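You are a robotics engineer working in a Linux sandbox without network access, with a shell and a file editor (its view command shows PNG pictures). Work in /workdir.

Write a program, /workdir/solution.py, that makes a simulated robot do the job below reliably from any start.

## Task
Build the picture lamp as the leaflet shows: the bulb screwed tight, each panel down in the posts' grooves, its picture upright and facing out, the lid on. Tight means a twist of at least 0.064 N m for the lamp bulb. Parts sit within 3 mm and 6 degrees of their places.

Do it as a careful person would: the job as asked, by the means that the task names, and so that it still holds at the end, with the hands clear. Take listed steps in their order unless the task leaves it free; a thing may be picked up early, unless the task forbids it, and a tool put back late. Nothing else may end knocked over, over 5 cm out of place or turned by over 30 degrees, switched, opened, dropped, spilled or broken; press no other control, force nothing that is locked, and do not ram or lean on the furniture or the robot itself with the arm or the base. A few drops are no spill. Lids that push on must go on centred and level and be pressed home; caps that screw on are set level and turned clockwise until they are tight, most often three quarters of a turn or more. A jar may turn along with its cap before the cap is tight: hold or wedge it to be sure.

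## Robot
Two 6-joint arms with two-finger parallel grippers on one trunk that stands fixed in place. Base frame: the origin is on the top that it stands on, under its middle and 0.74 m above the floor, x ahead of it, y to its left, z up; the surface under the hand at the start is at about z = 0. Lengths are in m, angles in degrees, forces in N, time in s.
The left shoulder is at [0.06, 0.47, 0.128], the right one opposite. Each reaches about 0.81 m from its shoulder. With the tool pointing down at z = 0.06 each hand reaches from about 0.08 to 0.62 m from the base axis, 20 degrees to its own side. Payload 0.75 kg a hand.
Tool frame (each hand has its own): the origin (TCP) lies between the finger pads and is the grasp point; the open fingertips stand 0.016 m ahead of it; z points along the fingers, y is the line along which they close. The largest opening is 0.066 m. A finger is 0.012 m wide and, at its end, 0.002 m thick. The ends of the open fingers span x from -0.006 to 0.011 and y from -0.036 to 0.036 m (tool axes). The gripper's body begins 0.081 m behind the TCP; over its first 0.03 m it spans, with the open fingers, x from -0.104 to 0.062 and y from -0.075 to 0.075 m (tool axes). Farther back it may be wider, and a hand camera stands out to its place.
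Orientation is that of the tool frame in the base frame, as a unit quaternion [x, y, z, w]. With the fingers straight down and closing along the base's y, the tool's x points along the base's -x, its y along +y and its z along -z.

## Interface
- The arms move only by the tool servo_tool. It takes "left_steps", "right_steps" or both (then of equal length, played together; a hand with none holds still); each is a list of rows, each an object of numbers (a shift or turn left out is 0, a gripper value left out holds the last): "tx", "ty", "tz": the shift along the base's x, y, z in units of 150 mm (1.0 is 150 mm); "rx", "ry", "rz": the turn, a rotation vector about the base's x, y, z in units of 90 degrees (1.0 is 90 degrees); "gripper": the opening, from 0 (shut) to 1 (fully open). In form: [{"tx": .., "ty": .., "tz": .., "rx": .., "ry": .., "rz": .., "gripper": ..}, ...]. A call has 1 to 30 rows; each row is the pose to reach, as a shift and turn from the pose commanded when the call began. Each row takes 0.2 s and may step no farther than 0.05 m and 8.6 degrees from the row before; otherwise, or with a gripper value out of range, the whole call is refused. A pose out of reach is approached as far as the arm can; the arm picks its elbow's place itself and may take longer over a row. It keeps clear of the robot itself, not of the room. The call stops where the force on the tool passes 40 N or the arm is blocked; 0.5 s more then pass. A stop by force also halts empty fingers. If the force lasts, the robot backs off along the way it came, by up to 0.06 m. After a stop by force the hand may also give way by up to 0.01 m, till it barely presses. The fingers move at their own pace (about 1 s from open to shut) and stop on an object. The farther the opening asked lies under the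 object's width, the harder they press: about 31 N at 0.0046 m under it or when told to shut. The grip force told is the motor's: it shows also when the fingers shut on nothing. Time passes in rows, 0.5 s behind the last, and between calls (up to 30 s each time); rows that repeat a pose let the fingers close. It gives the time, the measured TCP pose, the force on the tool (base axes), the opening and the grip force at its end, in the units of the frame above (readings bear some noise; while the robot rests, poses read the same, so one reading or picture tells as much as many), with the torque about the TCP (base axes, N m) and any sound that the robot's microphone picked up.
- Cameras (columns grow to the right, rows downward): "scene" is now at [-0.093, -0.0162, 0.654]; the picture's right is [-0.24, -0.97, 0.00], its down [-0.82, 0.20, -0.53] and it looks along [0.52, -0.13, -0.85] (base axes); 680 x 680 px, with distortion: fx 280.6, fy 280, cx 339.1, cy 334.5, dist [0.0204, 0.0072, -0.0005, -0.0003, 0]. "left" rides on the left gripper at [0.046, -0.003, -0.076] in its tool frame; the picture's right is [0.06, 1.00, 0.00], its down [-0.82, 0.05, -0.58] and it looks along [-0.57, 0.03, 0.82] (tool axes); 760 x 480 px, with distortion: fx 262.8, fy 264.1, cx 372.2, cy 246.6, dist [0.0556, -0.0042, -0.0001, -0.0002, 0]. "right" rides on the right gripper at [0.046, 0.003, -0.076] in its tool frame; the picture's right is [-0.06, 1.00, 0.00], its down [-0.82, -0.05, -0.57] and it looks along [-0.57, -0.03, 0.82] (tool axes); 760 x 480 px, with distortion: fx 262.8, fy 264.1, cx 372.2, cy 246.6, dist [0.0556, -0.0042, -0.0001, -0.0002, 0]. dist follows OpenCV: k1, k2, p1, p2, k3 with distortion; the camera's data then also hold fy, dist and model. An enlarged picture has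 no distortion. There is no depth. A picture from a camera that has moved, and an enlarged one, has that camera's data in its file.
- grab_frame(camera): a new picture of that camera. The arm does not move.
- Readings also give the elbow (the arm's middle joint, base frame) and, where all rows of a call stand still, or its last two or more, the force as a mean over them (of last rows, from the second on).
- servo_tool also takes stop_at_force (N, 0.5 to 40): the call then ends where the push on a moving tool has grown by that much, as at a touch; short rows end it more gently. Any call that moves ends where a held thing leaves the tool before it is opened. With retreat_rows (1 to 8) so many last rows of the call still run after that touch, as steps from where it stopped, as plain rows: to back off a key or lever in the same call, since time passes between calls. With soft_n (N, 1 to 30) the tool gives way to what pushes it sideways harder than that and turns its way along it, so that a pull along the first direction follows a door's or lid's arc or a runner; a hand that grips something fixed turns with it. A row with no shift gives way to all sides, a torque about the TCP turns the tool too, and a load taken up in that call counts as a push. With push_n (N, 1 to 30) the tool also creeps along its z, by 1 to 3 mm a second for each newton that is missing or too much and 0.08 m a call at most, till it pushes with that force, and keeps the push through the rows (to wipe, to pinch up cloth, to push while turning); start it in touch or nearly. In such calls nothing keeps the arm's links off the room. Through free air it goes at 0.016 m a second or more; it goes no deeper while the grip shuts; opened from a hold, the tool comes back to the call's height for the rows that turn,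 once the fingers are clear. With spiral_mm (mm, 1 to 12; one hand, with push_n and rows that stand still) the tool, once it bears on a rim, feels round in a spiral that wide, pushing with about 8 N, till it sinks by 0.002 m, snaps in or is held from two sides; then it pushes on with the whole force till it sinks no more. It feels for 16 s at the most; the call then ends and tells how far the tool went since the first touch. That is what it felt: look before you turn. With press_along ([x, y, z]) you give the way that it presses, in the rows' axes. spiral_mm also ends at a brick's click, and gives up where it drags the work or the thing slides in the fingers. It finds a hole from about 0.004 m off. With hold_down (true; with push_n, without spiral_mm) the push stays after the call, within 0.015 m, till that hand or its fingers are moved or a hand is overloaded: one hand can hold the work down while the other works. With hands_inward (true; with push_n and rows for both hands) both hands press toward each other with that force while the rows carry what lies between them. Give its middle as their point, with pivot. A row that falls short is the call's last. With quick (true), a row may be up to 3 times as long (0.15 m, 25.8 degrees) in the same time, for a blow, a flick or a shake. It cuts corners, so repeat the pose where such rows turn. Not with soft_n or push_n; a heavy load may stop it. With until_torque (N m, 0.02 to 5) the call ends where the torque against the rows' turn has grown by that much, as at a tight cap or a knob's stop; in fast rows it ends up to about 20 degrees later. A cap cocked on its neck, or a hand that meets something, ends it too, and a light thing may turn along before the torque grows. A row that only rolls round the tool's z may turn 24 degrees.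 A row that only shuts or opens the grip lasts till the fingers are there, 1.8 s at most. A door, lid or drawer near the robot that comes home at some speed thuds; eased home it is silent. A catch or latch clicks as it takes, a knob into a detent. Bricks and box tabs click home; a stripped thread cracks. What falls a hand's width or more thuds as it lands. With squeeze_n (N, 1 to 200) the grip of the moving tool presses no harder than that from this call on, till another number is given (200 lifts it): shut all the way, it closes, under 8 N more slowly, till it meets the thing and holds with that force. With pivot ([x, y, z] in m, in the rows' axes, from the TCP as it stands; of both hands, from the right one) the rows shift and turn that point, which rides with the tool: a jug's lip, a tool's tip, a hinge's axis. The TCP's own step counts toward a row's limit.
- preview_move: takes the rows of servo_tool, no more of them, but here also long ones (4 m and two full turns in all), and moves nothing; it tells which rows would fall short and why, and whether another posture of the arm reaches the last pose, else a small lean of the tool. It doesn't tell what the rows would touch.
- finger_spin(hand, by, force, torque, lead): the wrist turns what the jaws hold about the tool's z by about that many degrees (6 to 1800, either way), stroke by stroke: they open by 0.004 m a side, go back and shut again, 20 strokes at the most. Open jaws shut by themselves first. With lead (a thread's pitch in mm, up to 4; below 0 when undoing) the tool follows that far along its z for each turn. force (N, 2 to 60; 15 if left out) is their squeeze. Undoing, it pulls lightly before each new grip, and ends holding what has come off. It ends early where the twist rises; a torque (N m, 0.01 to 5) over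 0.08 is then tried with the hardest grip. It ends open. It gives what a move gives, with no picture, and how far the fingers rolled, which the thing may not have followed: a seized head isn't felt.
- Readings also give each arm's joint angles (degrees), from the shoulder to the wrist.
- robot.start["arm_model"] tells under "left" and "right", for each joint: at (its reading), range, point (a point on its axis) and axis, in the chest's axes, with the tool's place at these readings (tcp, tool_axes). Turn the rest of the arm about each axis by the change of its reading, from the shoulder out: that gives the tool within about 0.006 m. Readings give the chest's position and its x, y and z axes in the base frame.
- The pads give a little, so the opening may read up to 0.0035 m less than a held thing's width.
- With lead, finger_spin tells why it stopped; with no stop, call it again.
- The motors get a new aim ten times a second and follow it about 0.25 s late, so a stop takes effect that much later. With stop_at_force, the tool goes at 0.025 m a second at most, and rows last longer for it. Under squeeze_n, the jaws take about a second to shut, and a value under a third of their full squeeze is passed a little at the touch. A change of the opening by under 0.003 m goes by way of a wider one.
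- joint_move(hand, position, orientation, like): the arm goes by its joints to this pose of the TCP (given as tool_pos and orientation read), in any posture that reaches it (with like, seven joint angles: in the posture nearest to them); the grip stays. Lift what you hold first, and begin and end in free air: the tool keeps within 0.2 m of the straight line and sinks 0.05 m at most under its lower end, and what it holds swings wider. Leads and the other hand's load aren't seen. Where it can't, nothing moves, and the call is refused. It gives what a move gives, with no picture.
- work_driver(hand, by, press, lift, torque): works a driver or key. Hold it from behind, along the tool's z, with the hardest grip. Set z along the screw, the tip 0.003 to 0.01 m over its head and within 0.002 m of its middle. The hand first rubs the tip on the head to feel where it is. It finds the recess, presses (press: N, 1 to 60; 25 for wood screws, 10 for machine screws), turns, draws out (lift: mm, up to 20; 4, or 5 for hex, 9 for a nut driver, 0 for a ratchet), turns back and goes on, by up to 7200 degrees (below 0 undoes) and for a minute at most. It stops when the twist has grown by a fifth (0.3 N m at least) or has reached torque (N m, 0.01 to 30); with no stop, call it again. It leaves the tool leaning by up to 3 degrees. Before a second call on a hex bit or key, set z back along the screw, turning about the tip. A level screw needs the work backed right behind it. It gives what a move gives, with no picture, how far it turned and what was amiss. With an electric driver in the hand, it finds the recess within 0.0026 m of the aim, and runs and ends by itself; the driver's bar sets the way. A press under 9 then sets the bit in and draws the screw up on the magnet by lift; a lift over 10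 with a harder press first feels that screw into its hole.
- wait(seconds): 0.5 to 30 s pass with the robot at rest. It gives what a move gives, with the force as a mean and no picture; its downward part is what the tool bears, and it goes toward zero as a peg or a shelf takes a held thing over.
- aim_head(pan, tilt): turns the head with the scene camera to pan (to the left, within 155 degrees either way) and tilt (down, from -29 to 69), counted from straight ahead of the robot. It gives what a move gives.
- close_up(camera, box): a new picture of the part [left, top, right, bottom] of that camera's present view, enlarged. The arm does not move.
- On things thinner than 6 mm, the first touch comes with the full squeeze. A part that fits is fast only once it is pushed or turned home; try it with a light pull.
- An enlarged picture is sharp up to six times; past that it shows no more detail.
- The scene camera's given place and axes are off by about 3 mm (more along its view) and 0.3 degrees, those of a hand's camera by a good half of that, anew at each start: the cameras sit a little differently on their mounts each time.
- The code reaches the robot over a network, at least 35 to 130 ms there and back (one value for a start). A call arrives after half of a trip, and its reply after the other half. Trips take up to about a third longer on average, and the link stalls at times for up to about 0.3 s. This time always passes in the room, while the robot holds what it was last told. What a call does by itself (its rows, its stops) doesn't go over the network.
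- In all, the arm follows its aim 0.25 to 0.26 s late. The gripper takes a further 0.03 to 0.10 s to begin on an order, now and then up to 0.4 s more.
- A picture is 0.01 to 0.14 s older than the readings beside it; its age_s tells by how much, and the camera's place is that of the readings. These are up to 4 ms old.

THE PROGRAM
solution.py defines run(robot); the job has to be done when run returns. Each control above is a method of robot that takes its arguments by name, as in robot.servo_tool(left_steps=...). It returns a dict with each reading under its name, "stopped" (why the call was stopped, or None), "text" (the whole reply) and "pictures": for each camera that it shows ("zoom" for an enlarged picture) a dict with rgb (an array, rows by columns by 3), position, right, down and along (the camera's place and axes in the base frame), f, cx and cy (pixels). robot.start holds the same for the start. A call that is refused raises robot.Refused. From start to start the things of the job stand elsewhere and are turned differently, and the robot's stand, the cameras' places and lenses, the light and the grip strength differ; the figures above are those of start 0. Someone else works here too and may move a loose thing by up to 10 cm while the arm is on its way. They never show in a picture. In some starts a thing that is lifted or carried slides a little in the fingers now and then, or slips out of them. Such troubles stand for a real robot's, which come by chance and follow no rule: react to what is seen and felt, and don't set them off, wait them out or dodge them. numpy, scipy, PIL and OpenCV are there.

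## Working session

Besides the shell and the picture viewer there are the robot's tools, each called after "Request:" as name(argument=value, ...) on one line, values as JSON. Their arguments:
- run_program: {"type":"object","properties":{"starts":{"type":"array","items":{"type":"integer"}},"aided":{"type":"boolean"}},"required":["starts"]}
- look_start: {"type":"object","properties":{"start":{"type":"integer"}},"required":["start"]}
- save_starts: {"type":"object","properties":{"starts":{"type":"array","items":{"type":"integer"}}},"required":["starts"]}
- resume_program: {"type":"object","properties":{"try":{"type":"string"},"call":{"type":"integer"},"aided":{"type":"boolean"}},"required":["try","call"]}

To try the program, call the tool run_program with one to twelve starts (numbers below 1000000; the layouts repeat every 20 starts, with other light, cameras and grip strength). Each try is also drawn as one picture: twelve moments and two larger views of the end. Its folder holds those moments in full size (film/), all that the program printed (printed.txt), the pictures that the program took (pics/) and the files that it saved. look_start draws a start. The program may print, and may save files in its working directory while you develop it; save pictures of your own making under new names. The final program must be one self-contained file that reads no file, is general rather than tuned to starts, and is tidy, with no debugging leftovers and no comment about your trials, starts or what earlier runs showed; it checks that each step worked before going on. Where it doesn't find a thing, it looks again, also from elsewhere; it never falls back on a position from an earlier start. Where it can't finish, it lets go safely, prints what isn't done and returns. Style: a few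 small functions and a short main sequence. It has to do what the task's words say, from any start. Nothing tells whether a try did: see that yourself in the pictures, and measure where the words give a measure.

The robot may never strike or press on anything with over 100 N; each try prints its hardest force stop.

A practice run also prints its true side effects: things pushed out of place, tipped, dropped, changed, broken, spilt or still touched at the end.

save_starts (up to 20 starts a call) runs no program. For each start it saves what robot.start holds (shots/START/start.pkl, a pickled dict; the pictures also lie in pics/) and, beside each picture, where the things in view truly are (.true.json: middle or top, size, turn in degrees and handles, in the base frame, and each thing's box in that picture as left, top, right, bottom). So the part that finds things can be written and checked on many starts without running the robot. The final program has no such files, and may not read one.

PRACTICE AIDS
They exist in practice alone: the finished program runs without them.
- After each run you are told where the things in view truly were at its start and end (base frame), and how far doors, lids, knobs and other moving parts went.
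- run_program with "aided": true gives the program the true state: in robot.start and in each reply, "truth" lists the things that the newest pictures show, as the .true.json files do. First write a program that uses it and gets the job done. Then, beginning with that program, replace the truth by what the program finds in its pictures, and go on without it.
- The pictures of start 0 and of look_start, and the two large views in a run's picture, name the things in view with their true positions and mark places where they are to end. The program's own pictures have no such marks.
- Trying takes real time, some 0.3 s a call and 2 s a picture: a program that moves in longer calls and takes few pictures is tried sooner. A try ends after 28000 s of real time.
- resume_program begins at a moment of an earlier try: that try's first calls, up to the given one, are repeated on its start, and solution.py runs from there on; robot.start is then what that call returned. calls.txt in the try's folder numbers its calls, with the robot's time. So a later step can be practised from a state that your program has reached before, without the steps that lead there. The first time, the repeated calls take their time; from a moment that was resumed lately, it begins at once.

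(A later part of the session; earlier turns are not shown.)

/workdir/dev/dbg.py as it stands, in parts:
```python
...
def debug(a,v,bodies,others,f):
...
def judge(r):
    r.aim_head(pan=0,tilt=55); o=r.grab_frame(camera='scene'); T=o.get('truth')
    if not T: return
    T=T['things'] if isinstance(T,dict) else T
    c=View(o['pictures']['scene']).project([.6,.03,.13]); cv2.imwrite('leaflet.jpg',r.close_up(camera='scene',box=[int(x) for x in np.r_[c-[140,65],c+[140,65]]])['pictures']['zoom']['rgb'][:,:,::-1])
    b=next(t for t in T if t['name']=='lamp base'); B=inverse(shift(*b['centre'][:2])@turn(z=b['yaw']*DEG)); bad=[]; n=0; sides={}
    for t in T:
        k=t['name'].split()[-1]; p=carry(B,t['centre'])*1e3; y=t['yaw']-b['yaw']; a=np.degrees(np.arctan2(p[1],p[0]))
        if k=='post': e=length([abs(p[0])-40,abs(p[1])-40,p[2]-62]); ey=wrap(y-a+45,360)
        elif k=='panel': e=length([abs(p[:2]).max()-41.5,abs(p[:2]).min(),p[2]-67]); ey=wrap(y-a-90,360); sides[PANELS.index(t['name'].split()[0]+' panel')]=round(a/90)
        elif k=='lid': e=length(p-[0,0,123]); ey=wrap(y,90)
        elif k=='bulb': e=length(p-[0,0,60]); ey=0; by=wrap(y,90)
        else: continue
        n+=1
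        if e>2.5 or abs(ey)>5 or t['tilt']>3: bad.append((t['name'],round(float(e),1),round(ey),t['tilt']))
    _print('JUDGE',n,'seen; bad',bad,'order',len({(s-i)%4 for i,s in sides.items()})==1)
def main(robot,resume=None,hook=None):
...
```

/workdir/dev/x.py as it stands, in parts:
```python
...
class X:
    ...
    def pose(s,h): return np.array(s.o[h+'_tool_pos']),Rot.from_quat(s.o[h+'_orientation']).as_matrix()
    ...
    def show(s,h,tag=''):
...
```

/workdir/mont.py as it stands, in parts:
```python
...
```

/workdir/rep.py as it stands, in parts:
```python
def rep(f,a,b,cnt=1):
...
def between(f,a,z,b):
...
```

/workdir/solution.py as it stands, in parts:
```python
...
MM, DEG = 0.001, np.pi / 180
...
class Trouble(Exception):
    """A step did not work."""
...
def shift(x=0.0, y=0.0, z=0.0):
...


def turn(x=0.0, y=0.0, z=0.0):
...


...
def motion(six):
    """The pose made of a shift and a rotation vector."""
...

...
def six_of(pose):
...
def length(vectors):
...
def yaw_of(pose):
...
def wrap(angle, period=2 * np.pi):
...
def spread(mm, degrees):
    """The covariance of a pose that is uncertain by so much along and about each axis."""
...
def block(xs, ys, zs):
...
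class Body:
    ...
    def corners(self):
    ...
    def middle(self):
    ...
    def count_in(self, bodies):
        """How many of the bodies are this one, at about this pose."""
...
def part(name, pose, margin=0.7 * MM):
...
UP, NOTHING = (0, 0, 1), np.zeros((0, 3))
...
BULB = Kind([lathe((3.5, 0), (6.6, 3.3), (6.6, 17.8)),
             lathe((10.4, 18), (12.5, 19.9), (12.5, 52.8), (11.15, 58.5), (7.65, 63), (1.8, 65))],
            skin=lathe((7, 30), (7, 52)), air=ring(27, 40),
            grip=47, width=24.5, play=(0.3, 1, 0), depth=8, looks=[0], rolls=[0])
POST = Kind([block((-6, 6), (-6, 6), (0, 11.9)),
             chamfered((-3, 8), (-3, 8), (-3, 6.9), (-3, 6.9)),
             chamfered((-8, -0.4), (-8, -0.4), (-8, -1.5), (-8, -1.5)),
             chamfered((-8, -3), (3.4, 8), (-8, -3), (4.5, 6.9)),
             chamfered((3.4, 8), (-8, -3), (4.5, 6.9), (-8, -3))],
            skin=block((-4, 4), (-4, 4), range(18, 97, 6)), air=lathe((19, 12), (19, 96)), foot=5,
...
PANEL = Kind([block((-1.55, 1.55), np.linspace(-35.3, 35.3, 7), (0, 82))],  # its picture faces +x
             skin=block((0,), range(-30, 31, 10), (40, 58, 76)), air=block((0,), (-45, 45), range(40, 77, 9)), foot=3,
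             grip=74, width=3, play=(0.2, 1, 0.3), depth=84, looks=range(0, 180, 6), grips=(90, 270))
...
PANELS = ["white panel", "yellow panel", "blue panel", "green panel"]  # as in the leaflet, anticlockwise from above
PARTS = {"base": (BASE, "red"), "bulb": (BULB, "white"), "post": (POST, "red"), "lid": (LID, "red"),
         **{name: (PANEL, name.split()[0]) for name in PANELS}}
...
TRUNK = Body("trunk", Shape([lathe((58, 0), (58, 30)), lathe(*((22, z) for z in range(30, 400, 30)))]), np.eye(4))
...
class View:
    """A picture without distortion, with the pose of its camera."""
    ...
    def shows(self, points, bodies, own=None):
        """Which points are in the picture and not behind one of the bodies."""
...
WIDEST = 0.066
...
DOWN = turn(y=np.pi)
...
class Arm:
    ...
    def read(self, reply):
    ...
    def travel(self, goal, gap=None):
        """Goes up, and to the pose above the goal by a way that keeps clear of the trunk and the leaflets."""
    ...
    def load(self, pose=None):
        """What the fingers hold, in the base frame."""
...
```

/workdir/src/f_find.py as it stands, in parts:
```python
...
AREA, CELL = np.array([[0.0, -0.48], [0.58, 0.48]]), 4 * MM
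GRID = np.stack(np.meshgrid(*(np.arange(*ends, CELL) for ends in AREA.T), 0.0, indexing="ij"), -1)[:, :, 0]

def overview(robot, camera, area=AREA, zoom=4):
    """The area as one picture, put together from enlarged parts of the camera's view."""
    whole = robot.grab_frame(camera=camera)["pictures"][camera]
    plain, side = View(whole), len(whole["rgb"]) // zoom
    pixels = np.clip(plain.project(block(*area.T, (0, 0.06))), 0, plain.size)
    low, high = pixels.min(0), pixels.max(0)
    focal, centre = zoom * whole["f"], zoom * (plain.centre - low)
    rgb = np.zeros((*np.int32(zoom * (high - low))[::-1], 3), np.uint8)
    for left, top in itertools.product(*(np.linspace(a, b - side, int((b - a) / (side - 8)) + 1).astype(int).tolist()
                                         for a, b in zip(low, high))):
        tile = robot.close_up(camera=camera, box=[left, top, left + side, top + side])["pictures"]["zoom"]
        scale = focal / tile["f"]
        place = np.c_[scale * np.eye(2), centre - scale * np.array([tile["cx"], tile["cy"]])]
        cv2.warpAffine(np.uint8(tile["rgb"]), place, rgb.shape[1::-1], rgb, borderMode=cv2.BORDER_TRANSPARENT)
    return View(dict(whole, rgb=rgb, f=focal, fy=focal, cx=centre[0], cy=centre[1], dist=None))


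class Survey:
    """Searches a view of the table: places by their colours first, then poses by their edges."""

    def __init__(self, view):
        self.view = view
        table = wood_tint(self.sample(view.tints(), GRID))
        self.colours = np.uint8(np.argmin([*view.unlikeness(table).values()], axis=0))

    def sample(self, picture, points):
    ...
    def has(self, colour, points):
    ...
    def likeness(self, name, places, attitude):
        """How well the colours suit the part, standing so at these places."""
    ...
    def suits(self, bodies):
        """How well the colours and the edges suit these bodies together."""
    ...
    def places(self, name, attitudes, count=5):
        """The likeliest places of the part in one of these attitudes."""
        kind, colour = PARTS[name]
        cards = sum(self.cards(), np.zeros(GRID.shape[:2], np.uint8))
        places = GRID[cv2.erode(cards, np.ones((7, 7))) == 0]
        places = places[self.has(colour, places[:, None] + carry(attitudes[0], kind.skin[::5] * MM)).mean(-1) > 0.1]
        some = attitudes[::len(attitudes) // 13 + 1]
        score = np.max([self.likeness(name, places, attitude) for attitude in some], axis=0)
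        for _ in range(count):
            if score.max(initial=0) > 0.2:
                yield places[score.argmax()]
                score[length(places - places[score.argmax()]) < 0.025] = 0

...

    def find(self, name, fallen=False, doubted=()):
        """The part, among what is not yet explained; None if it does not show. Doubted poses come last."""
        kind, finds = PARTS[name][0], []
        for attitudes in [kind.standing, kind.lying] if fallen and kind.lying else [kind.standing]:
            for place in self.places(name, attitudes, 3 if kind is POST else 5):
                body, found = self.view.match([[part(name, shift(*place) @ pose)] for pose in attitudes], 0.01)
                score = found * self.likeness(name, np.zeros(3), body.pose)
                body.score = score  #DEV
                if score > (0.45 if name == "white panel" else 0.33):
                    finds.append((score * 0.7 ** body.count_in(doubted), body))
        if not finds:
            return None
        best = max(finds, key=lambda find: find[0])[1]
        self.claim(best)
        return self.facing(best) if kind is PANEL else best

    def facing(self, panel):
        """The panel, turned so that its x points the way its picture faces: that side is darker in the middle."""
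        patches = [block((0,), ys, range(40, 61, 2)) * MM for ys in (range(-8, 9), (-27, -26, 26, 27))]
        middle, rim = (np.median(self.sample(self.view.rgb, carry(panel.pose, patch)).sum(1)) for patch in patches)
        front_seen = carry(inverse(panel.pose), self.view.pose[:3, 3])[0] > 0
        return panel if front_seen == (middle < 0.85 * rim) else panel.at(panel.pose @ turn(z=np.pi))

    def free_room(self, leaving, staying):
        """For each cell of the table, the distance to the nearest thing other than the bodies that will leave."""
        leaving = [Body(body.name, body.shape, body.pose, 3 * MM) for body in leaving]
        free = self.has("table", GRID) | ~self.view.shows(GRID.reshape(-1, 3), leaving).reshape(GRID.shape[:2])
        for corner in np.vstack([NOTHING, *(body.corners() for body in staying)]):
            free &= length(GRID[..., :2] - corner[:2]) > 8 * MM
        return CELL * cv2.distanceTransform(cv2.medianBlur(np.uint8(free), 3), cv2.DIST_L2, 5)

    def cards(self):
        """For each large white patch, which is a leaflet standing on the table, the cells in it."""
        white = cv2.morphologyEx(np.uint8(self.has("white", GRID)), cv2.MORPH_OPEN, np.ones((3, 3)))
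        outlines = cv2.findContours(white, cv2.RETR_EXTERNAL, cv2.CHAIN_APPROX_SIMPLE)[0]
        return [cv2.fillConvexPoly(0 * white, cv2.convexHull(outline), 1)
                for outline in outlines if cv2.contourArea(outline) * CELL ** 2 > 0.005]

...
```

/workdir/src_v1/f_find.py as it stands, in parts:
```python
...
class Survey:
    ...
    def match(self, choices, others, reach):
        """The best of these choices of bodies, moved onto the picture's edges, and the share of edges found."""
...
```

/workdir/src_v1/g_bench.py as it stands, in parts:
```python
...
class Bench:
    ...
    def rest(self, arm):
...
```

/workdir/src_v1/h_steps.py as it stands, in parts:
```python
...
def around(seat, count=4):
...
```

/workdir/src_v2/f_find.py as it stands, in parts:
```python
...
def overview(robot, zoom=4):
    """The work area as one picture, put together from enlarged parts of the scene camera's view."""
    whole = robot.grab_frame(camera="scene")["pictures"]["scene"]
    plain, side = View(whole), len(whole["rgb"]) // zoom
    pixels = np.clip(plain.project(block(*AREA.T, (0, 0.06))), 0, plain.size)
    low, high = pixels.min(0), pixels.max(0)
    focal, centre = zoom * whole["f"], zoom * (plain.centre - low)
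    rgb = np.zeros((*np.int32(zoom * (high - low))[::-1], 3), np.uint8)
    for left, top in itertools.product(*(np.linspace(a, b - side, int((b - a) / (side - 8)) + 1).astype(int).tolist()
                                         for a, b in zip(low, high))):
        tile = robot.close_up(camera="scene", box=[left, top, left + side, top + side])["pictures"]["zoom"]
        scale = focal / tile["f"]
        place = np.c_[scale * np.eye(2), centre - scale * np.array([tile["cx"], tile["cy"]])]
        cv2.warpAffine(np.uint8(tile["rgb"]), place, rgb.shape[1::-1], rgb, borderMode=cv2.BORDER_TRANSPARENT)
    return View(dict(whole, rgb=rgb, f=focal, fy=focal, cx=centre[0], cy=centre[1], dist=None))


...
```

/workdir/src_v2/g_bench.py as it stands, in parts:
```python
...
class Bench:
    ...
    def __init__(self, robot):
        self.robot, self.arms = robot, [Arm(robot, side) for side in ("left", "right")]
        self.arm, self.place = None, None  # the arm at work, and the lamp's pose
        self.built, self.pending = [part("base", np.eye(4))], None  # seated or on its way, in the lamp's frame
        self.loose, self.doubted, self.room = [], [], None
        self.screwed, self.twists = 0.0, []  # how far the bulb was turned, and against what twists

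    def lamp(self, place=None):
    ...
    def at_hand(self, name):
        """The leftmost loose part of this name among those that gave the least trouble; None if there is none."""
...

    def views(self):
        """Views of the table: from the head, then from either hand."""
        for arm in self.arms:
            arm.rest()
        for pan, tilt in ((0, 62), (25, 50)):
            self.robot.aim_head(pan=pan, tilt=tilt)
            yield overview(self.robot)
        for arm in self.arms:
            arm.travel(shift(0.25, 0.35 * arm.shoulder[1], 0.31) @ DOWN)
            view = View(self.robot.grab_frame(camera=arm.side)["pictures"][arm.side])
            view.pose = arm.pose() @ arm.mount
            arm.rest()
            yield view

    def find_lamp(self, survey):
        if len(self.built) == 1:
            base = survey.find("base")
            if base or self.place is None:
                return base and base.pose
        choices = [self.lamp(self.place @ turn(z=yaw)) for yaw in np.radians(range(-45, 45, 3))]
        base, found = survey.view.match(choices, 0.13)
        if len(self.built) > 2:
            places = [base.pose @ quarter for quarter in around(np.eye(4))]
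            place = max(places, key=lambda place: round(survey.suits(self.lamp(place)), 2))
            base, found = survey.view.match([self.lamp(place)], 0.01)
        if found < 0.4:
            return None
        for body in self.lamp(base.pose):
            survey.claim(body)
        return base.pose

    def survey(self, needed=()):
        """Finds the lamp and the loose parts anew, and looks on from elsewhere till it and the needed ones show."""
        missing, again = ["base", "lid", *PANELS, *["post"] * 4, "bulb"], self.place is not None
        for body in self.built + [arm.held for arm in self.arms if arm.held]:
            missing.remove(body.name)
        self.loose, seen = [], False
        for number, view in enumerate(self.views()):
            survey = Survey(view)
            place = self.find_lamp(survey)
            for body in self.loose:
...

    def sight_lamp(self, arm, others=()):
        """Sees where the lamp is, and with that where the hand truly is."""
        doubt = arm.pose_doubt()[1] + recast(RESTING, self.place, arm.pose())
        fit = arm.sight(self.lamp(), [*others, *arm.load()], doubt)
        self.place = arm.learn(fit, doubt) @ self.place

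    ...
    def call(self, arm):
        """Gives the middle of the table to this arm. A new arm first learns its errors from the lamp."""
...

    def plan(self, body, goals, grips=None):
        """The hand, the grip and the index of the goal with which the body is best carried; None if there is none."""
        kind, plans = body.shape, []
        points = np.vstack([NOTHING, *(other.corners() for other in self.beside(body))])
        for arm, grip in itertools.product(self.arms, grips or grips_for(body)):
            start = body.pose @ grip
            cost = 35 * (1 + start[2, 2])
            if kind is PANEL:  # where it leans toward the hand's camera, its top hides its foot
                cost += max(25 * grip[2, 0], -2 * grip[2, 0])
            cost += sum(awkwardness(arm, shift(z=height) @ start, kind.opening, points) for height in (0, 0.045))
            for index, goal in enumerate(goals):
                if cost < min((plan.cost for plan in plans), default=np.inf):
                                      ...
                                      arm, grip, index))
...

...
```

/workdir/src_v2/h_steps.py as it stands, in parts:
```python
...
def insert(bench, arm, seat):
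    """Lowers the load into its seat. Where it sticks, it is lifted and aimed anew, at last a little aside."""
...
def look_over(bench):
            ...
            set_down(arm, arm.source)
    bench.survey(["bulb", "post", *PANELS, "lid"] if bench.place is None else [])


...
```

Request:
run_program(starts=[307,306], aided=true)

```text
start 307: the program ran to its end; ended at 31 s after 46 calls; force stops 0; side effects: none; picture: runs/043_start307/film.png
truly, at the start (base frame, m): lamp base middle [0.338, -0.069, 0.022], turned 163.0 degrees; corner post middle [0.24, -0.229, 0.053], turned 90.0 degrees; corner post middle [0.24, -0.276, 0.053], turned 0.0 degrees; corner post middle [0.24, -0.323, 0.053], turned -90.0 degrees; white picture panel middle [0.371, 0.06, 0.044], turned -90.0 degrees; yellow picture panel middle [0.241, 0.165, 0.044], turned -90.0 degrees; blue picture panel middle [0.241, 0.06, 0.044], turned -90.0 degrees; green picture panel middle [0.371, 0.165, 0.044], turned -90.0 degrees; lamp lid middle [0.096, -0.238, 0.021], turned -71.0 degrees; lamp bulb middle [0.324, -0.237, 0.033], turned 136.0 degrees; leaflet middle [0.543, -0.019, 0.133], turned -87.0 degrees; wiring chart middle [0.47, -0.496, 0.098], turned 0.0 degrees; sun gear middle [0.32, 0.395, 0.028], turned -90.0 degrees; gearbox crank middle [0.41, 0.4, 0.016], turned -20.0 degrees; planet gear middle [0.298, 0.459, 0.009], turned -68.0 degrees
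truly, at the end (base frame, m): lamp base middle [0.338, -0.069, 0.022], turned 163.0 degrees; corner post middle [0.24, -0.182, 0.053], turned 90.0 degrees; corner post middle [0.24, -0.229, 0.053], turned 90.0 degrees; corner post middle [0.24, -0.276, 0.053], turned 0.0 degrees; corner post middle [0.24, -0.323, 0.053], turned -90.0 degrees; white picture panel middle [0.371, 0.06, 0.044], turned -90.0 degrees; yellow picture panel middle [0.241, 0.165, 0.044], turned -90.0 degrees; blue picture panel middle [0.241, 0.06, 0.044], turned -90.0 degrees; green picture panel middle [0.371, 0.165, 0.044], turned -90.0 degrees; lamp lid middle [0.096, -0.238, 0.021], turned -71.0 degrees; lamp bulb middle [0.324, -0.237, 0.033], turned 136.0 degrees; shaft cap middle [0.24, 0.405, 0.006], turned 0.0 degrees; sun gear middle [0.32, 0.395, 0.028], turned -90.0 degrees; planet gear middle [0.232, 0.479, 0.009], turned -68.0 degrees; planet gear middle [0.298, 0.459, 0.009], turned -68.0 degrees; gearbox crank middle [0.41, 0.4, 0.016], turned -20.0 degrees

start 306: the program ran to its end; ended at 30 s after 46 calls; force stops 0; side effects: none; picture: runs/043_start306/film.png
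truly, at the start (base frame, m): lamp base middle [0.07, 0.17, 0.022], turned -117.0 degrees; corner post middle [0.24, 0.068, 0.053], turned 90.0 degrees; corner post middle [0.24, 0.021, 0.053], turned 90.0 degrees; corner post middle [0.24, -0.026, 0.053], turned 0.0 degrees; corner post middle [0.24, -0.073, 0.053], turned -90.0 degrees; white picture panel middle [0.371, 0.31, 0.044], turned -90.0 degrees; yellow picture panel middle [0.241, 0.415, 0.044], turned -90.0 degrees; blue picture panel middle [0.241, 0.31, 0.044], turned -90.0 degrees; green picture panel middle [0.371, 0.415, 0.044], turned -90.0 degrees; lamp lid middle [0.364, 0.072, 0.021], turned 150.0 degrees; lamp bulb middle [0.362, -0.096, 0.033], turned -101.0 degrees; wiring chart middle [0.47, -0.246, 0.098], turned 0.0 degrees; leaflet middle [0.601, 0.168, 0.133], turned -87.0 degrees; sun gear middle [0.32, 0.645, 0.028], turned -90.0 degrees; shaft cap middle [0.24, 0.655, 0.006], turned 0.0 degrees; gearbox crank middle [0.41, 0.65, 0.016], turned -20.0 degrees
truly, at the end (base frame, m): lamp base middle [0.07, 0.17, 0.022], turned -117.0 degrees; corner post middle [0.24, 0.068, 0.053], turned 90.0 degrees; corner post middle [0.24, 0.021, 0.053], turned 90.0 degrees; corner post middle [0.24, -0.026, 0.053], turned 0.0 degrees; corner post middle [0.24, -0.073, 0.053], turned -90.0 degrees; white picture panel middle [0.371, 0.31, 0.044], turned -90.0 degrees; yellow picture panel middle [0.241, 0.415, 0.044], turned -90.0 degrees; blue picture panel middle [0.241, 0.31, 0.044], turned -90.0 degrees; green picture panel middle [0.371, 0.415, 0.044], turned -90.0 degrees; lamp lid middle [0.364, 0.072, 0.021], turned 150.0 degrees; lamp bulb middle [0.362, -0.096, 0.033], turned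 -101.0 degrees; wiring chart middle [0.47, -0.246, 0.098], turned 0.0 degrees; sun gear middle [0.32, 0.645, 0.028], turned -90.0 degrees; shaft cap middle [0.24, 0.655, 0.006], turned 0.0 degrees
```

```bash
cd /workdir && cp good2.py solution.py; r=$(ls runs | tail -1 | cut -c1-3); echo $r; python mont.py v/look.png 1 0.6 runs/${r}_start307/{left,right}.jpg runs/${r}_start306/{left,right}.jpg
```

```text
043
```

View /workdir/v/look.png

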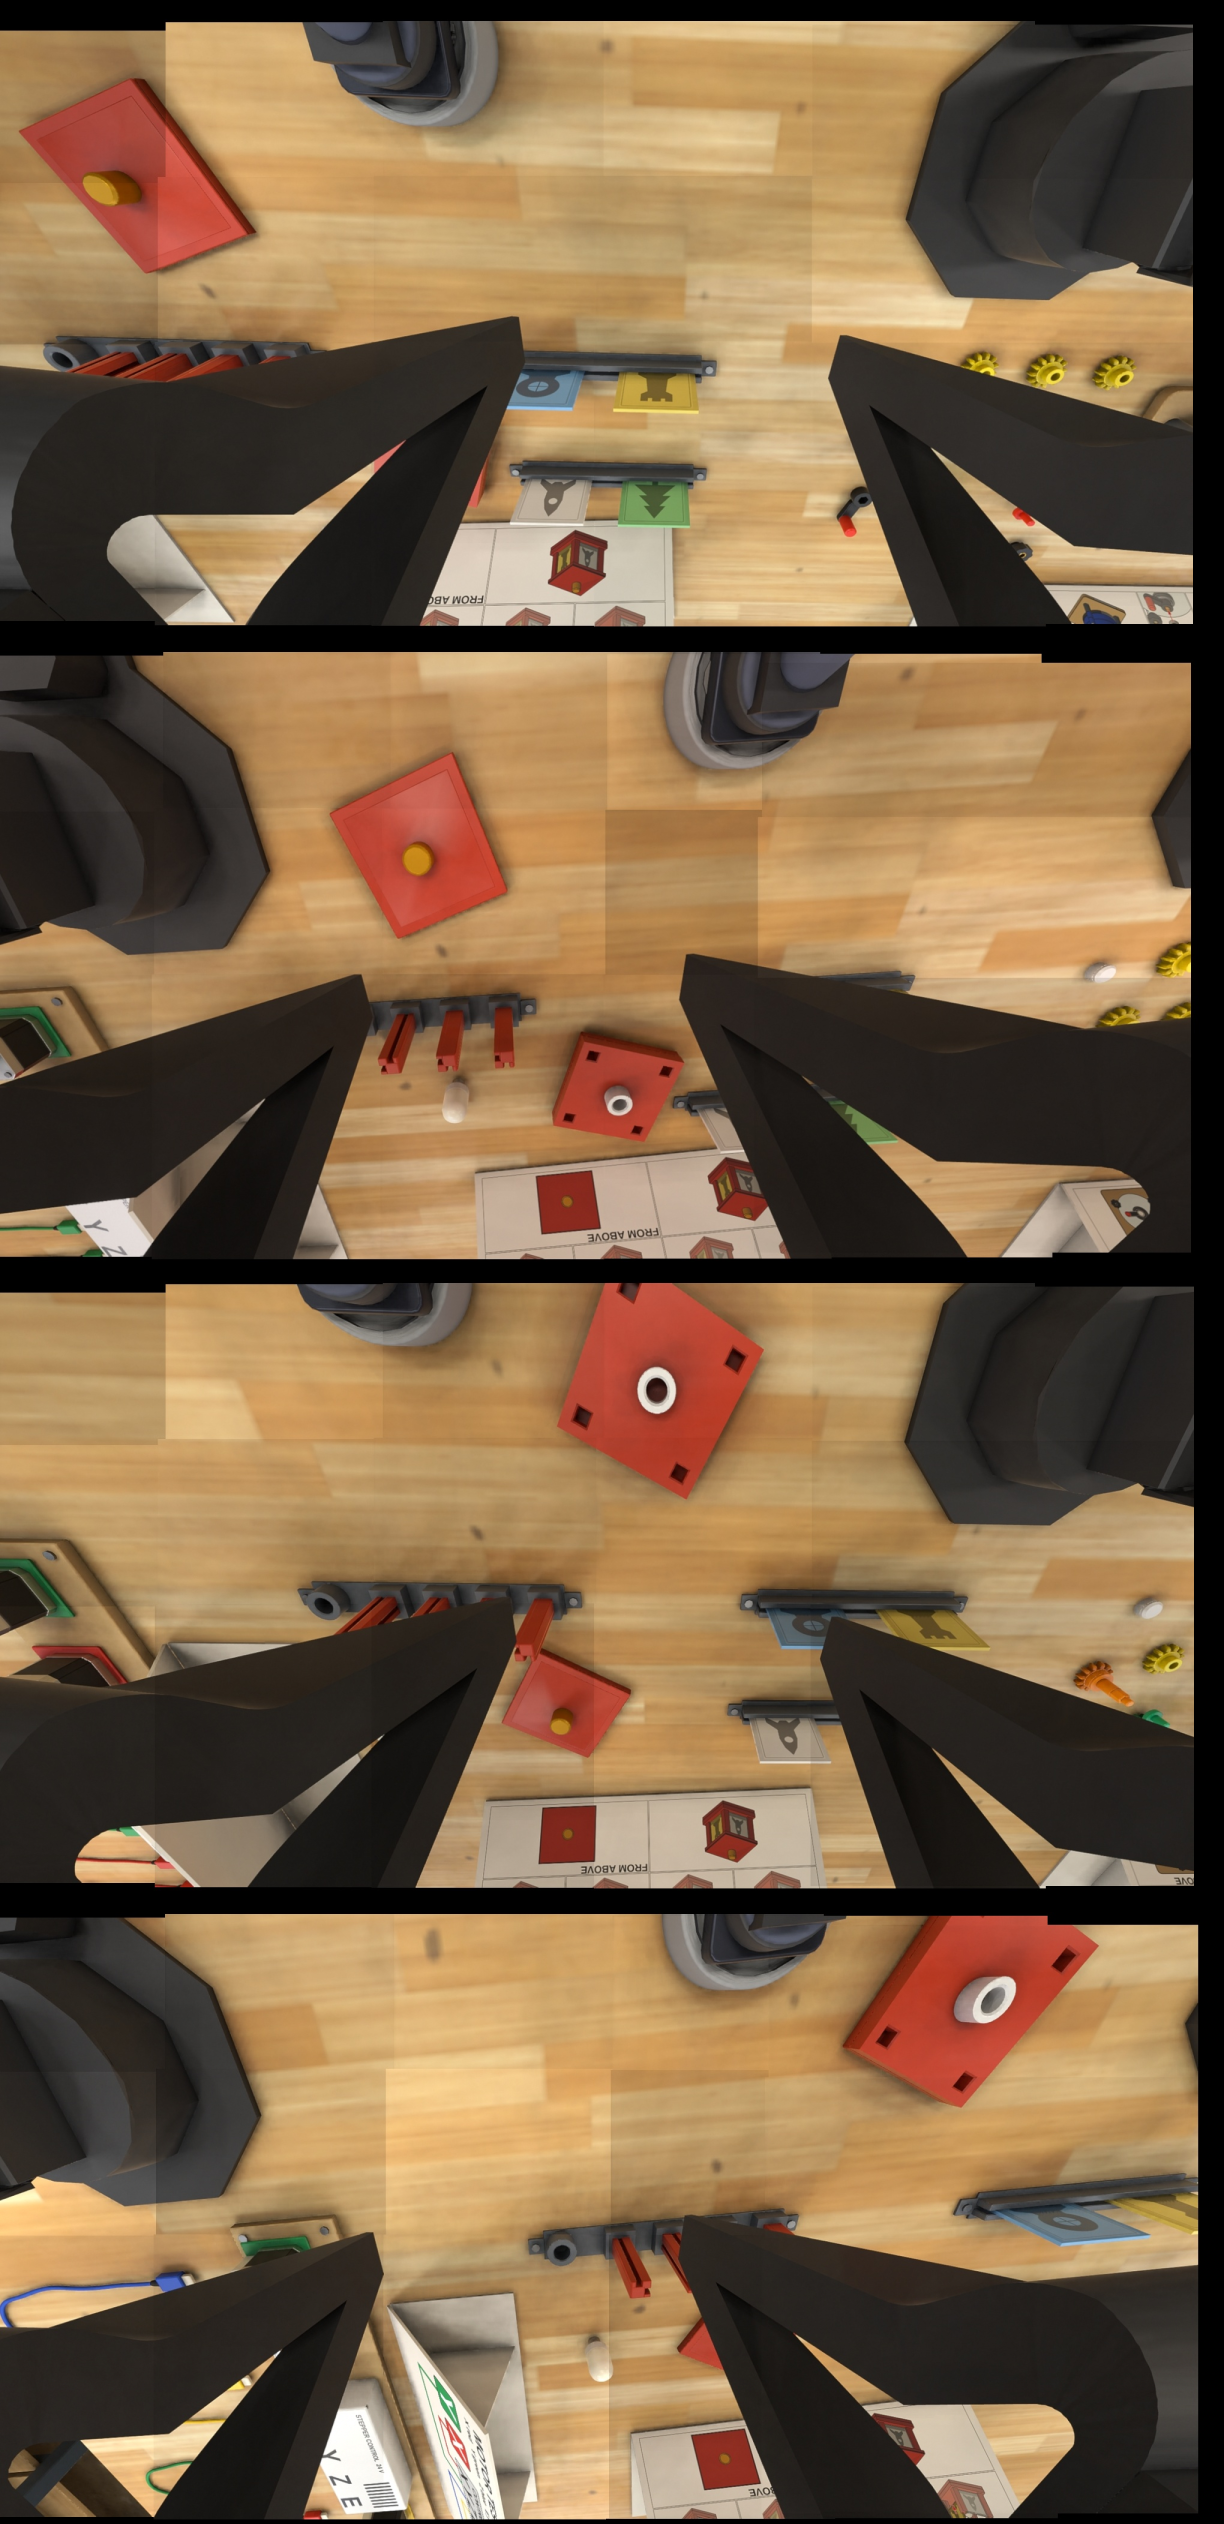

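```bash
cd /workdir && cat > e.py <<'E'
from rep import *
F='src/f_find.py'; G='src/g_bench.py'; H='src/h_steps.py'
rep(F,'''def overview(robot, camera, area=AREA, zoom=4):
    """The area as one''','''def overview(robot, camera, zoom):
    """The work area as one''')
rep(F,'block(*area.T,','block(*AREA.T,')
rep(F,'''class Survey:''','''def hand_views(arm):
    """Views from the raised hand, of the near part of the table and of the far part."""
    for lean in (0, 20 * DEG):
        arm.travel(shift(0.09, 0.4 * arm.shoulder[1], 0.35) @ turn(y=-lean) @ DOWN, WIDEST)
        view = overview(arm.robot, arm.side, 3)
        view.pose = arm.pose() @ arm.mount
        yield view
    arm.rest()


class Survey:''')
rep(F,'''        """The likeliest places of the part in one of these attitudes."""''','''        """The likeliest places of the part in one of these attitudes, other than far to the camera's side."""''')
rep(F,'''        places = GRID[cv2.erode(cards, np.ones((7, 7))) == 0]
''','''        ahead = abs(GRID[..., 1] - self.view.pose[1, 3]) < 0.75 * self.view.pose[2, 3]
        places = GRID[ahead & (cv2.erode(cards, np.ones((7, 7))) == 0)]
''')
between(F,'    def find(self','    def facing','''    def finds(self, name, fallen):
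        """What may be the part, among the things not yet explained: scores and bodies."""
        kind = PARTS[name][0]
        for attitudes in [kind.standing, kind.lying] if fallen and kind.lying else [kind.standing]:
            for place in self.places(name, attitudes, 3 if kind is POST else 5):
                body, found = self.view.match([[part(name, shift(*place) @ pose)] for pose in attitudes], 0.01)
                score = found * self.likeness(name, np.zeros(3), body.pose)
                if score > (0.45 if name == "white panel" else 0.33):
                    yield score, self.facing(body) if kind is PANEL else body

''')
between(F,'    def free_room(self','    def cards','''    def free(self, leaving):
        """The cells that show the bare table, or one of the bodies that will leave."""
        cells, leaving = GRID.reshape(-1, 3), [part(body.name, body.pose, 3 * MM) for body in leaving]
        free = self.has("table", cells) | ~self.view.shows(cells, leaving)
        return (free & self.view.shows(cells, [])).reshape(GRID.shape[:2])

''')
s=open(F).read().rstrip('\n')+'''


def claim(surveys, bodies):
    for survey, body in itertools.product(surveys, bodies):
        survey.claim(body)


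def find(surveys, name, fallen=False, doubted=()):
    """The part as it shows best in any of the surveys; None if it does not show. Doubted poses come last."""
    finds = [(score * 0.7 ** body.count_in(doubted), body)
             for survey in surveys for score, body in survey.finds(name, fallen)]
    if not finds:
        return None
    best = max(finds, key=lambda entry: entry[0])[1]
    best.score = max(entry[0] for entry in finds)  #DEV
    claim(surveys, [best])
    return best


def free_room(surveys, leaving, staying):
    """For each cell of the table, the distance to the nearest thing other than the bodies that will leave."""
    free = np.any([survey.free(leaving) for survey in surveys], axis=0)
    for corner in np.vstack([NOTHING, *(body.corners() for body in staying)]):
        free &= length(GRID[..., :2] - corner[:2]) > 8 * MM
    return CELL * cv2.distanceTransform(cv2.medianBlur(np.uint8(free), 3), cv2.DIST_L2, 5)
'''
open(F,'w').write(s+open('src_v2/f_find.py').read()[len(open('src_v2/f_find.py').read().rstrip('\n'))+1:])
between(G,'    def views(self)','    def sight_lamp','''    def views(self):
        """Sets of views of the table: from the head, if there is one, then from the empty hands."""
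        for arm in self.arms:
            arm.rest()
        for pan, tilt in [(0, 62), (25, 50)] if self.has_head else []:
            self.robot.aim_head(pan=pan, tilt=tilt)
            yield [overview(self.robot, "scene", 4)]
        yield [view for arm in self.arms if not arm.held for view in hand_views(arm)]

    def match_lamp(self, survey):
        """The lamp's base, sought around its last place, and the share of the lamp's edges that show there."""
        choices = [self.lamp(self.place @ turn(z=yaw)) for yaw in np.radians(range(-45, 45, 3))]
        base, found = survey.view.match(choices, 0.13)
        if len(self.built) > 2 and found:
            places = [base.pose @ quarter for quarter in around(np.eye(4))]
            place = max(places, key=lambda place: round(survey.suits(self.lamp(place)), 2))
            base, found = survey.view.match([self.lamp(place)], 0.01)
        return base, found

    def find_lamp(self, surveys):
        if len(self.built) == 1:
            base = find(surveys, "base")
            if base or self.place is None:
                return base and base.pose
        base, found = max(map(self.match_lamp, surveys), key=lambda match: match[1])
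        if found < 0.4:
            return None
        claim(surveys, self.lamp(base.pose))
        return base.pose

    def survey(self, needed=()):
        """Finds the lamp and the loose parts anew, and looks on from elsewhere till it and the needed ones show."""
        missing, again = ["base", "lid", *PANELS, *["post"] * 4, "bulb"], self.place is not None
        for body in self.built + [arm.held for arm in self.arms if arm.held]:
            missing.remove(body.name)
        self.loose, seen = [], False
        for number, views in enumerate(self.views()):
            surveys = [Survey(view) for view in views]
            place = self.find_lamp(surveys)
            claim(surveys, self.loose)
            for name in list(missing):
                if body := find(surveys, name, again, self.doubted):
                    self.loose.append(body)
                    missing.remove(name)
            if place is not None and not seen:
                self.place, seen = shift(*place[:2, 3]) @ turn(z=yaw_of(place)), True
                self.room = free_room(surveys, self.lamp(), self.loose)
            if number == 0:
                fences = [fence for survey in surveys for fence in survey.fences()]
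                for arm in self.arms:
                    arm.obstacles = np.vstack([TRUNK.corners(), *fences])
            for survey in surveys: self.debug(survey)  #DEV
            if seen and all(map(self.at_hand, needed)):
                return
        lost = next(name for name in needed if not self.at_hand(name)) if seen else "base"
        raise Trouble(f"the {lost} is nowhere to be seen")

''')
rep(G,'''        self.arm, self.place = None, None''','''        self.has_head = "head pan, tilt" in robot.start
        self.arm, self.place = None, None''')
rep(G,'''    def plan(self, body''','''    def take_bearings(self):
        """With no head, the lamp's place is rough at first: it is moved to where the arms see it, on average."""
        for count, arm in enumerate(self.arms, 1):
            if not arm.sighted:
                arm.doubt[6:12, 6:12] += spread([25, 25, 0], [0, 0, 3])
                self.call(arm)
                drift = arm.errors[6:12] * [1, 1, 0, 0, 0, 1] / count
                self.place = motion(-drift) @ self.place
                for other in self.arms[:count]:
                    other.errors[6:12] = six_of(motion(-drift) @ motion(other.errors[6:12]))

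    def plan(self, body''')
rep(H,'''    bench.survey(["bulb", "post", *PANELS, "lid"] if bench.place is None else [])
''','''    needed = ["bulb", "post", *PANELS, "lid"] if bench.place is None else []
    if not (bench.has_head or all(arm.sighted for arm in bench.arms)):
        bench.survey()
        bench.take_bearings()
    bench.survey(needed)
''')
D='dev/dbg.py'
rep(D,"    r.aim_head(pan=0,tilt=55); o=","    if 'head pan, tilt' in r.start: r.aim_head(pan=0,tilt=55)\n    o=")
rep(D,"    c=View(o['pictures']['scene']).project","    if 0: c=View(o['pictures']['scene']).project")
E
python e.py && cat > headless.py <<'E'
import sys,json; sys.path.insert(0,'/workdir/dev')
from dbg import *
def hook(b,i):
    b.has_head=False
    return i==STOP
STOP=2
def run(robot): main(robot,hook=hook)
E
cat > hs.py <<'E'
import sys,json; sys.path.insert(0,'dev')
import ld
from ld import *
KINDS={k:getattr(ld,k) for k in('BASE','BULB','POST','PANEL','LID')}
class Q(pickle.Unpickler):
    def persistent_load(s,k): return KINDS.get(k)
for d in sorted(glob.glob('runs/'+sys.argv[1]+'*')):
    n=int(d.split('start')[1]); T=[]
    for f in glob.glob('shots/%d/pics/*.true.json'%(n%20))+glob.glob('shots/%d/pics/*.true.json'%(n%20+900)):
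        t=json.load(open(f)); T+=t['things'] if isinstance(t,dict) else t
    try: b=Q(open(d+'/s1.pkl','rb')).load()[0]
    except FileNotFoundError: print(n,'none'); continue
    out=[]
    for x in b.lamp()+b.loose:
        t=min((t for t in T if x.name.split()[0] in t['name']),key=lambda t:length(x.middle()-t['centre']))
        e=(x.middle()-t['centre'])*1e3; y=wrap(yaw_of(x.pose)/DEG-t['yaw']+(90 if x.shape is PANEL else 0),360 if x.shape in(PANEL,POST) else 90)
        out.append('%s%.1f(%.0f,%.0f,%.0f)'%(x.name[:2],x.score if hasattr(x,'score') else 0,*e[:2],y*(x.shape is not BULB)))
    print(n,*out)
E
cp headless.py solution.py; cat dev/x.py | head -30 | cut -c1-200
```

```text
# development helpers for exploration runs
import numpy as np, pickle, os, time
from scipy.spatial.transform import Rotation as Rot
np.set_printoptions(precision=1,suppress=True,linewidth=200)
class Log:
    def __init__(s,robot):
        s.r=robot; s.start=robot.start; s.Refused=robot.Refused; s.f=open('log.pkl','wb'); s.n=0
        s.put('start',{},robot.start,0)
    def put(s,name,kw,o,dt):
        o=dict(o); o['pictures']={c:{k:v for k,v in p.items() if k!='rgb'} for c,p in o.get('pictures',{}).items()}
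        pickle.dump((s.n,name,kw,o,dt),s.f); s.f.flush()
    def __getattr__(s,name):
        def f(**kw):
            t=time.time(); o=getattr(s.r,name)(**kw); s.n+=1; s.put(name,kw,o,time.time()-t); return o
        return f
def down(yaw,pitch=0,roll=0):
    return Rot.from_euler('z',yaw,degrees=True).as_matrix()@np.diag([-1.,1,-1])@Rot.from_euler('yx',[pitch,roll],degrees=True).as_matrix()
class X:
    def __init__(s,robot):
        s.r=Log(robot); s.o=robot.start
        s.cmd={h:s.pose(h) for h in('left','right')}
    def pose(s,h): return np.array(s.o[h+'_tool_pos']),Rot.from_quat(s.o[h+'_orientation']).as_matrix()
    def rel(s,h,d,rv=(0,0,0),g=None,step=.03,hold=0,n=None,**kw):
        d=np.array(d,float); rv=np.array(rv,float)
        N=n or max(1,int(np.ceil(max(np.linalg.norm(d)/step,np.degrees(np.linalg.norm(rv))/8))))
        if N>30-hold:
            s.rel(h,d/2,rv/2,g,step,0,**kw); return s.rel(h,d/2,rv/2,g,step,hold,**kw)
        rows=[]
        for i in list(range(1,N+1))+[N]*hold:
            a=d*i/N/.15; b=rv*i/N/(np.pi/2)
```

Request:
run_program(starts=[307,306,312,318], aided=true)

```text
start 307: the program ran to its end; ended at 195 s after 184 calls; force stops 0; side effects: none; picture: runs/044_start307/film.png
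truly, at the start (base frame, m): lamp base middle [0.338, -0.069, 0.022], turned 163.0 degrees; corner post middle [0.24, -0.229, 0.053], turned 90.0 degrees; corner post middle [0.24, -0.276, 0.053], turned 0.0 degrees; corner post middle [0.24, -0.323, 0.053], turned -90.0 degrees; white picture panel middle [0.371, 0.06, 0.044], turned -90.0 degrees; yellow picture panel middle [0.241, 0.165, 0.044], turned -90.0 degrees; blue picture panel middle [0.241, 0.06, 0.044], turned -90.0 degrees; green picture panel middle [0.371, 0.165, 0.044], turned -90.0 degrees; lamp lid middle [0.096, -0.238, 0.021], turned -71.0 degrees; lamp bulb middle [0.324, -0.237, 0.033], turned 136.0 degrees; leaflet middle [0.543, -0.019, 0.133], turned -87.0 degrees; wiring chart middle [0.47, -0.496, 0.098], turned 0.0 degrees; sun gear middle [0.32, 0.395, 0.028], turned -90.0 degrees; gearbox crank middle [0.41, 0.4, 0.016], turned -20.0 degrees; planet gear middle [0.298, 0.459, 0.009], turned -68.0 degrees
truly, at the end (base frame, m): lamp base middle [0.159, 0.002, 0.022], turned 119.0 degrees; corner post middle [0.24, -0.182, 0.053], turned 90.0 degrees; corner post middle [0.24, -0.229, 0.053], turned 90.0 degrees; corner post middle [0.24, -0.276, 0.053], turned 0.0 degrees; corner post middle [0.24, -0.323, 0.053], turned -90.0 degrees; white picture panel middle [0.371, 0.06, 0.044], turned -90.0 degrees; yellow picture panel middle [0.241, 0.165, 0.044], turned -90.0 degrees; blue picture panel middle [0.241, 0.06, 0.044], turned -90.0 degrees; green picture panel middle [0.371, 0.165, 0.044], turned -90.0 degrees; lamp lid middle [0.096, -0.238, 0.021], turned -71.0 degrees; lamp bulb middle [0.324, -0.237, 0.033], turned 136.0 degrees; shaft cap middle [0.24, 0.405,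 0.006], turned 0.0 degrees; sun gear middle [0.32, 0.395, 0.028], turned -90.0 degrees; planet gear middle [0.298, 0.459, 0.009], turned -68.0 degrees; planet gear middle [0.232, 0.479, 0.009], turned -68.0 degrees; gearbox crank middle [0.41, 0.4, 0.016], turned -20.0 degrees
184 JUDGE 10 seen; bad [('corner post', 161.9, -159, 0), ('corner post', 201.5, -154, 0), ('corner post', 243.8, 119, 0), ('corner post', 287.5, 31, 0), ('white picture panel', 181.2, 165, 2), ('yellow picture panel', 151.8, 117, 2), ('blue picture panel', 63.7, 145, 2), ('green picture panel', 227.6, 142, 2), ('lamp lid', 268.3, -10, 0), ('lamp bulb', 291.7, 0, 0)] order False

start 306: the program ran to its end; ended at 261 s after 263 calls; force stops 0; side effects: none; picture: runs/044_start306/film.png
truly, at the start (base frame, m): lamp base middle [0.07, 0.17, 0.022], turned -117.0 degrees; corner post middle [0.24, 0.068, 0.053], turned 90.0 degrees; corner post middle [0.24, 0.021, 0.053], turned 90.0 degrees; corner post middle [0.24, -0.026, 0.053], turned 0.0 degrees; corner post middle [0.24, -0.073, 0.053], turned -90.0 degrees; white picture panel middle [0.371, 0.31, 0.044], turned -90.0 degrees; yellow picture panel middle [0.241, 0.415, 0.044], turned -90.0 degrees; blue picture panel middle [0.241, 0.31, 0.044], turned -90.0 degrees; green picture panel middle [0.371, 0.415, 0.044], turned -90.0 degrees; lamp lid middle [0.364, 0.072, 0.021], turned 150.0 degrees; lamp bulb middle [0.362, -0.096, 0.033], turned -101.0 degrees; wiring chart middle [0.47, -0.246, 0.098], turned 0.0 degrees; leaflet middle [0.601, 0.168, 0.133], turned -87.0 degrees; sun gear middle [0.32, 0.645, 0.028], turned -90.0 degrees; shaft cap middle [0.24, 0.655, 0.006], turned 0.0 degrees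; gearbox crank middle [0.41, 0.65, 0.016], turned -20.0 degrees
truly, at the end (base frame, m): lamp base middle [0.153, 0.001, 0.022], turned 179.0 degrees; corner post middle [0.24, 0.068, 0.053], turned 90.0 degrees; corner post middle [0.24, 0.021, 0.053], turned 90.0 degrees; corner post middle [0.24, -0.026, 0.053], turned 0.0 degrees; corner post middle [0.24, -0.073, 0.053], turned -90.0 degrees; white picture panel middle [0.371, 0.31, 0.044], turned -90.0 degrees; yellow picture panel middle [0.241, 0.415, 0.044], turned -90.0 degrees; blue picture panel middle [0.241, 0.31, 0.044], turned -90.0 degrees; green picture panel middle [0.371, 0.415, 0.044], turned -90.0 degrees; lamp lid middle [0.364, 0.072, 0.021], turned 150.0 degrees; lamp bulb middle [0.362, -0.096, 0.033], turned -101.0 degrees; wiring chart middle [0.47, -0.246, 0.098], turned 0.0 degrees; sun gear middle [0.32, 0.645, 0.028], turned -90.0 degrees; shaft cap middle [0.24, 0.655, 0.006], turned 0.0 degrees
162 Trouble: the green panel is nowhere to be seen
263 JUDGE 10 seen; bad [('corner post', 54.7, 97, 0), ('corner post', 51.0, 122, 0), ('corner post', 50.4, 62, 0), ('corner post', 58.9, -5, 0), ('white picture panel', 345.4, 125, 2), ('yellow picture panel', 383.3, 102, 2), ('blue picture panel', 282.3, 106, 2), ('green picture panel', 431.9, 118, 2), ('lamp lid', 244.9, -29, 0), ('lamp bulb', 232.0, 0, 0)] order False

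start 312: the program ran to its end; ended at 196 s after 185 calls; force stops 0; side effects: none; picture: runs/044_start312/film.png
truly, at the start (base frame, m): lamp base middle [0.316, -0.09, 0.022], turned 6.0 degrees; corner post middle [0.19, -0.182, 0.053], turned 90.0 degrees; corner post middle [0.19, -0.229, 0.053], turned 90.0 degrees; corner post middle [0.19, -0.276, 0.053], turned 0.0 degrees; corner post middle [0.19, -0.323, 0.053], turned -90.0 degrees; white picture panel middle [0.321, 0.06, 0.044], turned -90.0 degrees; yellow picture panel middle [0.191, 0.165, 0.044], turned -90.0 degrees; blue picture panel middle [0.191, 0.06, 0.044], turned -90.0 degrees; green picture panel middle [0.321, 0.165, 0.044], turned -90.0 degrees; lamp lid middle [0.081, -0.222, 0.021], turned -144.0 degrees; lamp bulb middle [0.154, -0.098, 0.033], turned -167.0 degrees; wiring chart middle [0.42, -0.496, 0.098], turned 0.0 degrees; leaflet middle [0.545, -0.125, 0.133], turned -96.0 degrees; sun gear middle [0.27, 0.395, 0.028], turned -90.0 degrees; gearbox crank middle [0.36, 0.4, 0.016], turned -20.0 degrees
truly, at the end (base frame, m): lamp base middle [0.254, -0.027, 0.022], turned 45.0 degrees; corner post middle [0.19, -0.182, 0.053], turned 90.0 degrees; corner post middle [0.19, -0.229, 0.053], turned 90.0 degrees; corner post middle [0.19, -0.276, 0.053], turned 0.0 degrees; corner post middle [0.19, -0.323, 0.053], turned -90.0 degrees; white picture panel middle [0.321, 0.06, 0.044], turned -90.0 degrees; yellow picture panel middle [0.191, 0.165, 0.044], turned -90.0 degrees; blue picture panel middle [0.191, 0.06, 0.044], turned -90.0 degrees; green picture panel middle [0.321, 0.165, 0.044], turned -90.0 degrees; lamp lid middle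 [0.081, -0.222, 0.021], turned -144.0 degrees; lamp bulb middle [0.154, -0.098, 0.033], turned -167.0 degrees; sun gear middle [0.27, 0.395, 0.028], turned -90.0 degrees; shaft cap middle [0.19, 0.405, 0.006], turned 0.0 degrees; planet gear middle [0.248, 0.459, 0.009], turned -68.0 degrees; gearbox crank middle [0.36, 0.4, 0.016], turned -20.0 degrees; planet gear middle [0.182, 0.479, 0.009], turned -68.0 degrees
185 JUDGE 10 seen; bad [('corner post', 117.8, -113, 0), ('corner post', 159.1, -117, 0), ('corner post', 203.0, 149, 0), ('corner post', 248.0, 57, 0), ('white picture panel', 72.6, 128, 2), ('yellow picture panel', 167.7, 72, 2), ('blue picture panel', 70.6, 54, 2), ('green picture panel', 168.5, 109, 2), ('lamp lid', 279.9, -9, 0), ('lamp bulb', 125.6, 0, 0)] order False

start 318: the program ran to its end; ended at 263 s after 259 calls; force stops 0; side effects: none; picture: runs/044_start318/film.png
truly, at the start (base frame, m): lamp base middle [0.382, -0.182, 0.022], turned -74.0 degrees; corner post middle [0.24, -0.032, 0.053], turned 90.0 degrees; corner post middle [0.24, -0.079, 0.053], turned 90.0 degrees; corner post middle [0.24, -0.126, 0.053], turned 0.0 degrees; corner post middle [0.24, -0.173, 0.053], turned -90.0 degrees; white picture panel middle [0.371, 0.21, 0.044], turned -90.0 degrees; yellow picture panel middle [0.241, 0.315, 0.044], turned -90.0 degrees; blue picture panel middle [0.241, 0.21, 0.044], turned -90.0 degrees; green picture panel middle [0.371, 0.315, 0.044], turned -90.0 degrees; lamp lid middle [0.108, 0.109, 0.021], turned 174.0 degrees; lamp bulb middle [0.323, -0.01, 0.033], turned -58.0 degrees; leaflet middle [0.533, 0.181, 0.133], turned -84.0 degrees; wiring chart middle [0.47, -0.346, 0.098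], turned 0.0 degrees
truly, at the end (base frame, m): lamp base middle [0.145, -0.031, 0.022], turned -15.0 degrees; corner post middle [0.24, -0.032, 0.053], turned 90.0 degrees; corner post middle [0.24, -0.079, 0.053], turned 90.0 degrees; corner post middle [0.24, -0.126, 0.053], turned 0.0 degrees; corner post middle [0.24, -0.173, 0.053], turned -90.0 degrees; white picture panel middle [0.371, 0.21, 0.044], turned -90.0 degrees; yellow picture panel middle [0.241, 0.315, 0.044], turned -90.0 degrees; blue picture panel middle [0.241, 0.21, 0.044], turned -90.0 degrees; green picture panel middle [0.371, 0.315, 0.044], turned -90.0 degrees; lamp lid middle [0.108, 0.109, 0.021], turned 174.0 degrees; lamp bulb middle [0.323, -0.01, 0.033], turned -58.0 degrees; wiring chart middle [0.47, -0.346, 0.098], turned 0.0 degrees; sun gear middle [0.32, 0.545, 0.028], turned -90.0 degrees; shaft cap middle [0.24, 0.555, 0.006], turned 0.0 degrees; leaflet middle [0.533, 0.181, 0.133], turned -84.0 degrees; planet gear middle [0.298, 0.609, 0.009], turned -68.0 degrees
160 Trouble: the white panel is nowhere to be seen
259 JUDGE 10 seen; bad [('corner post', 55.3, 136, 0), ('corner post', 67.3, 162, 0), ('corner post', 81.5, 90, 0), ('corner post', 114.8, 11, 0), ('white picture panel', 295.4, 133, 2), ('yellow picture panel', 318.4, 106, 2), ('blue picture panel', 219.5, 112, 2), ('green picture panel', 374.8, 123, 2), ('lamp lid', 177.1, 9, 0), ('lamp bulb', 181.3, 0, 0)] order False
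```

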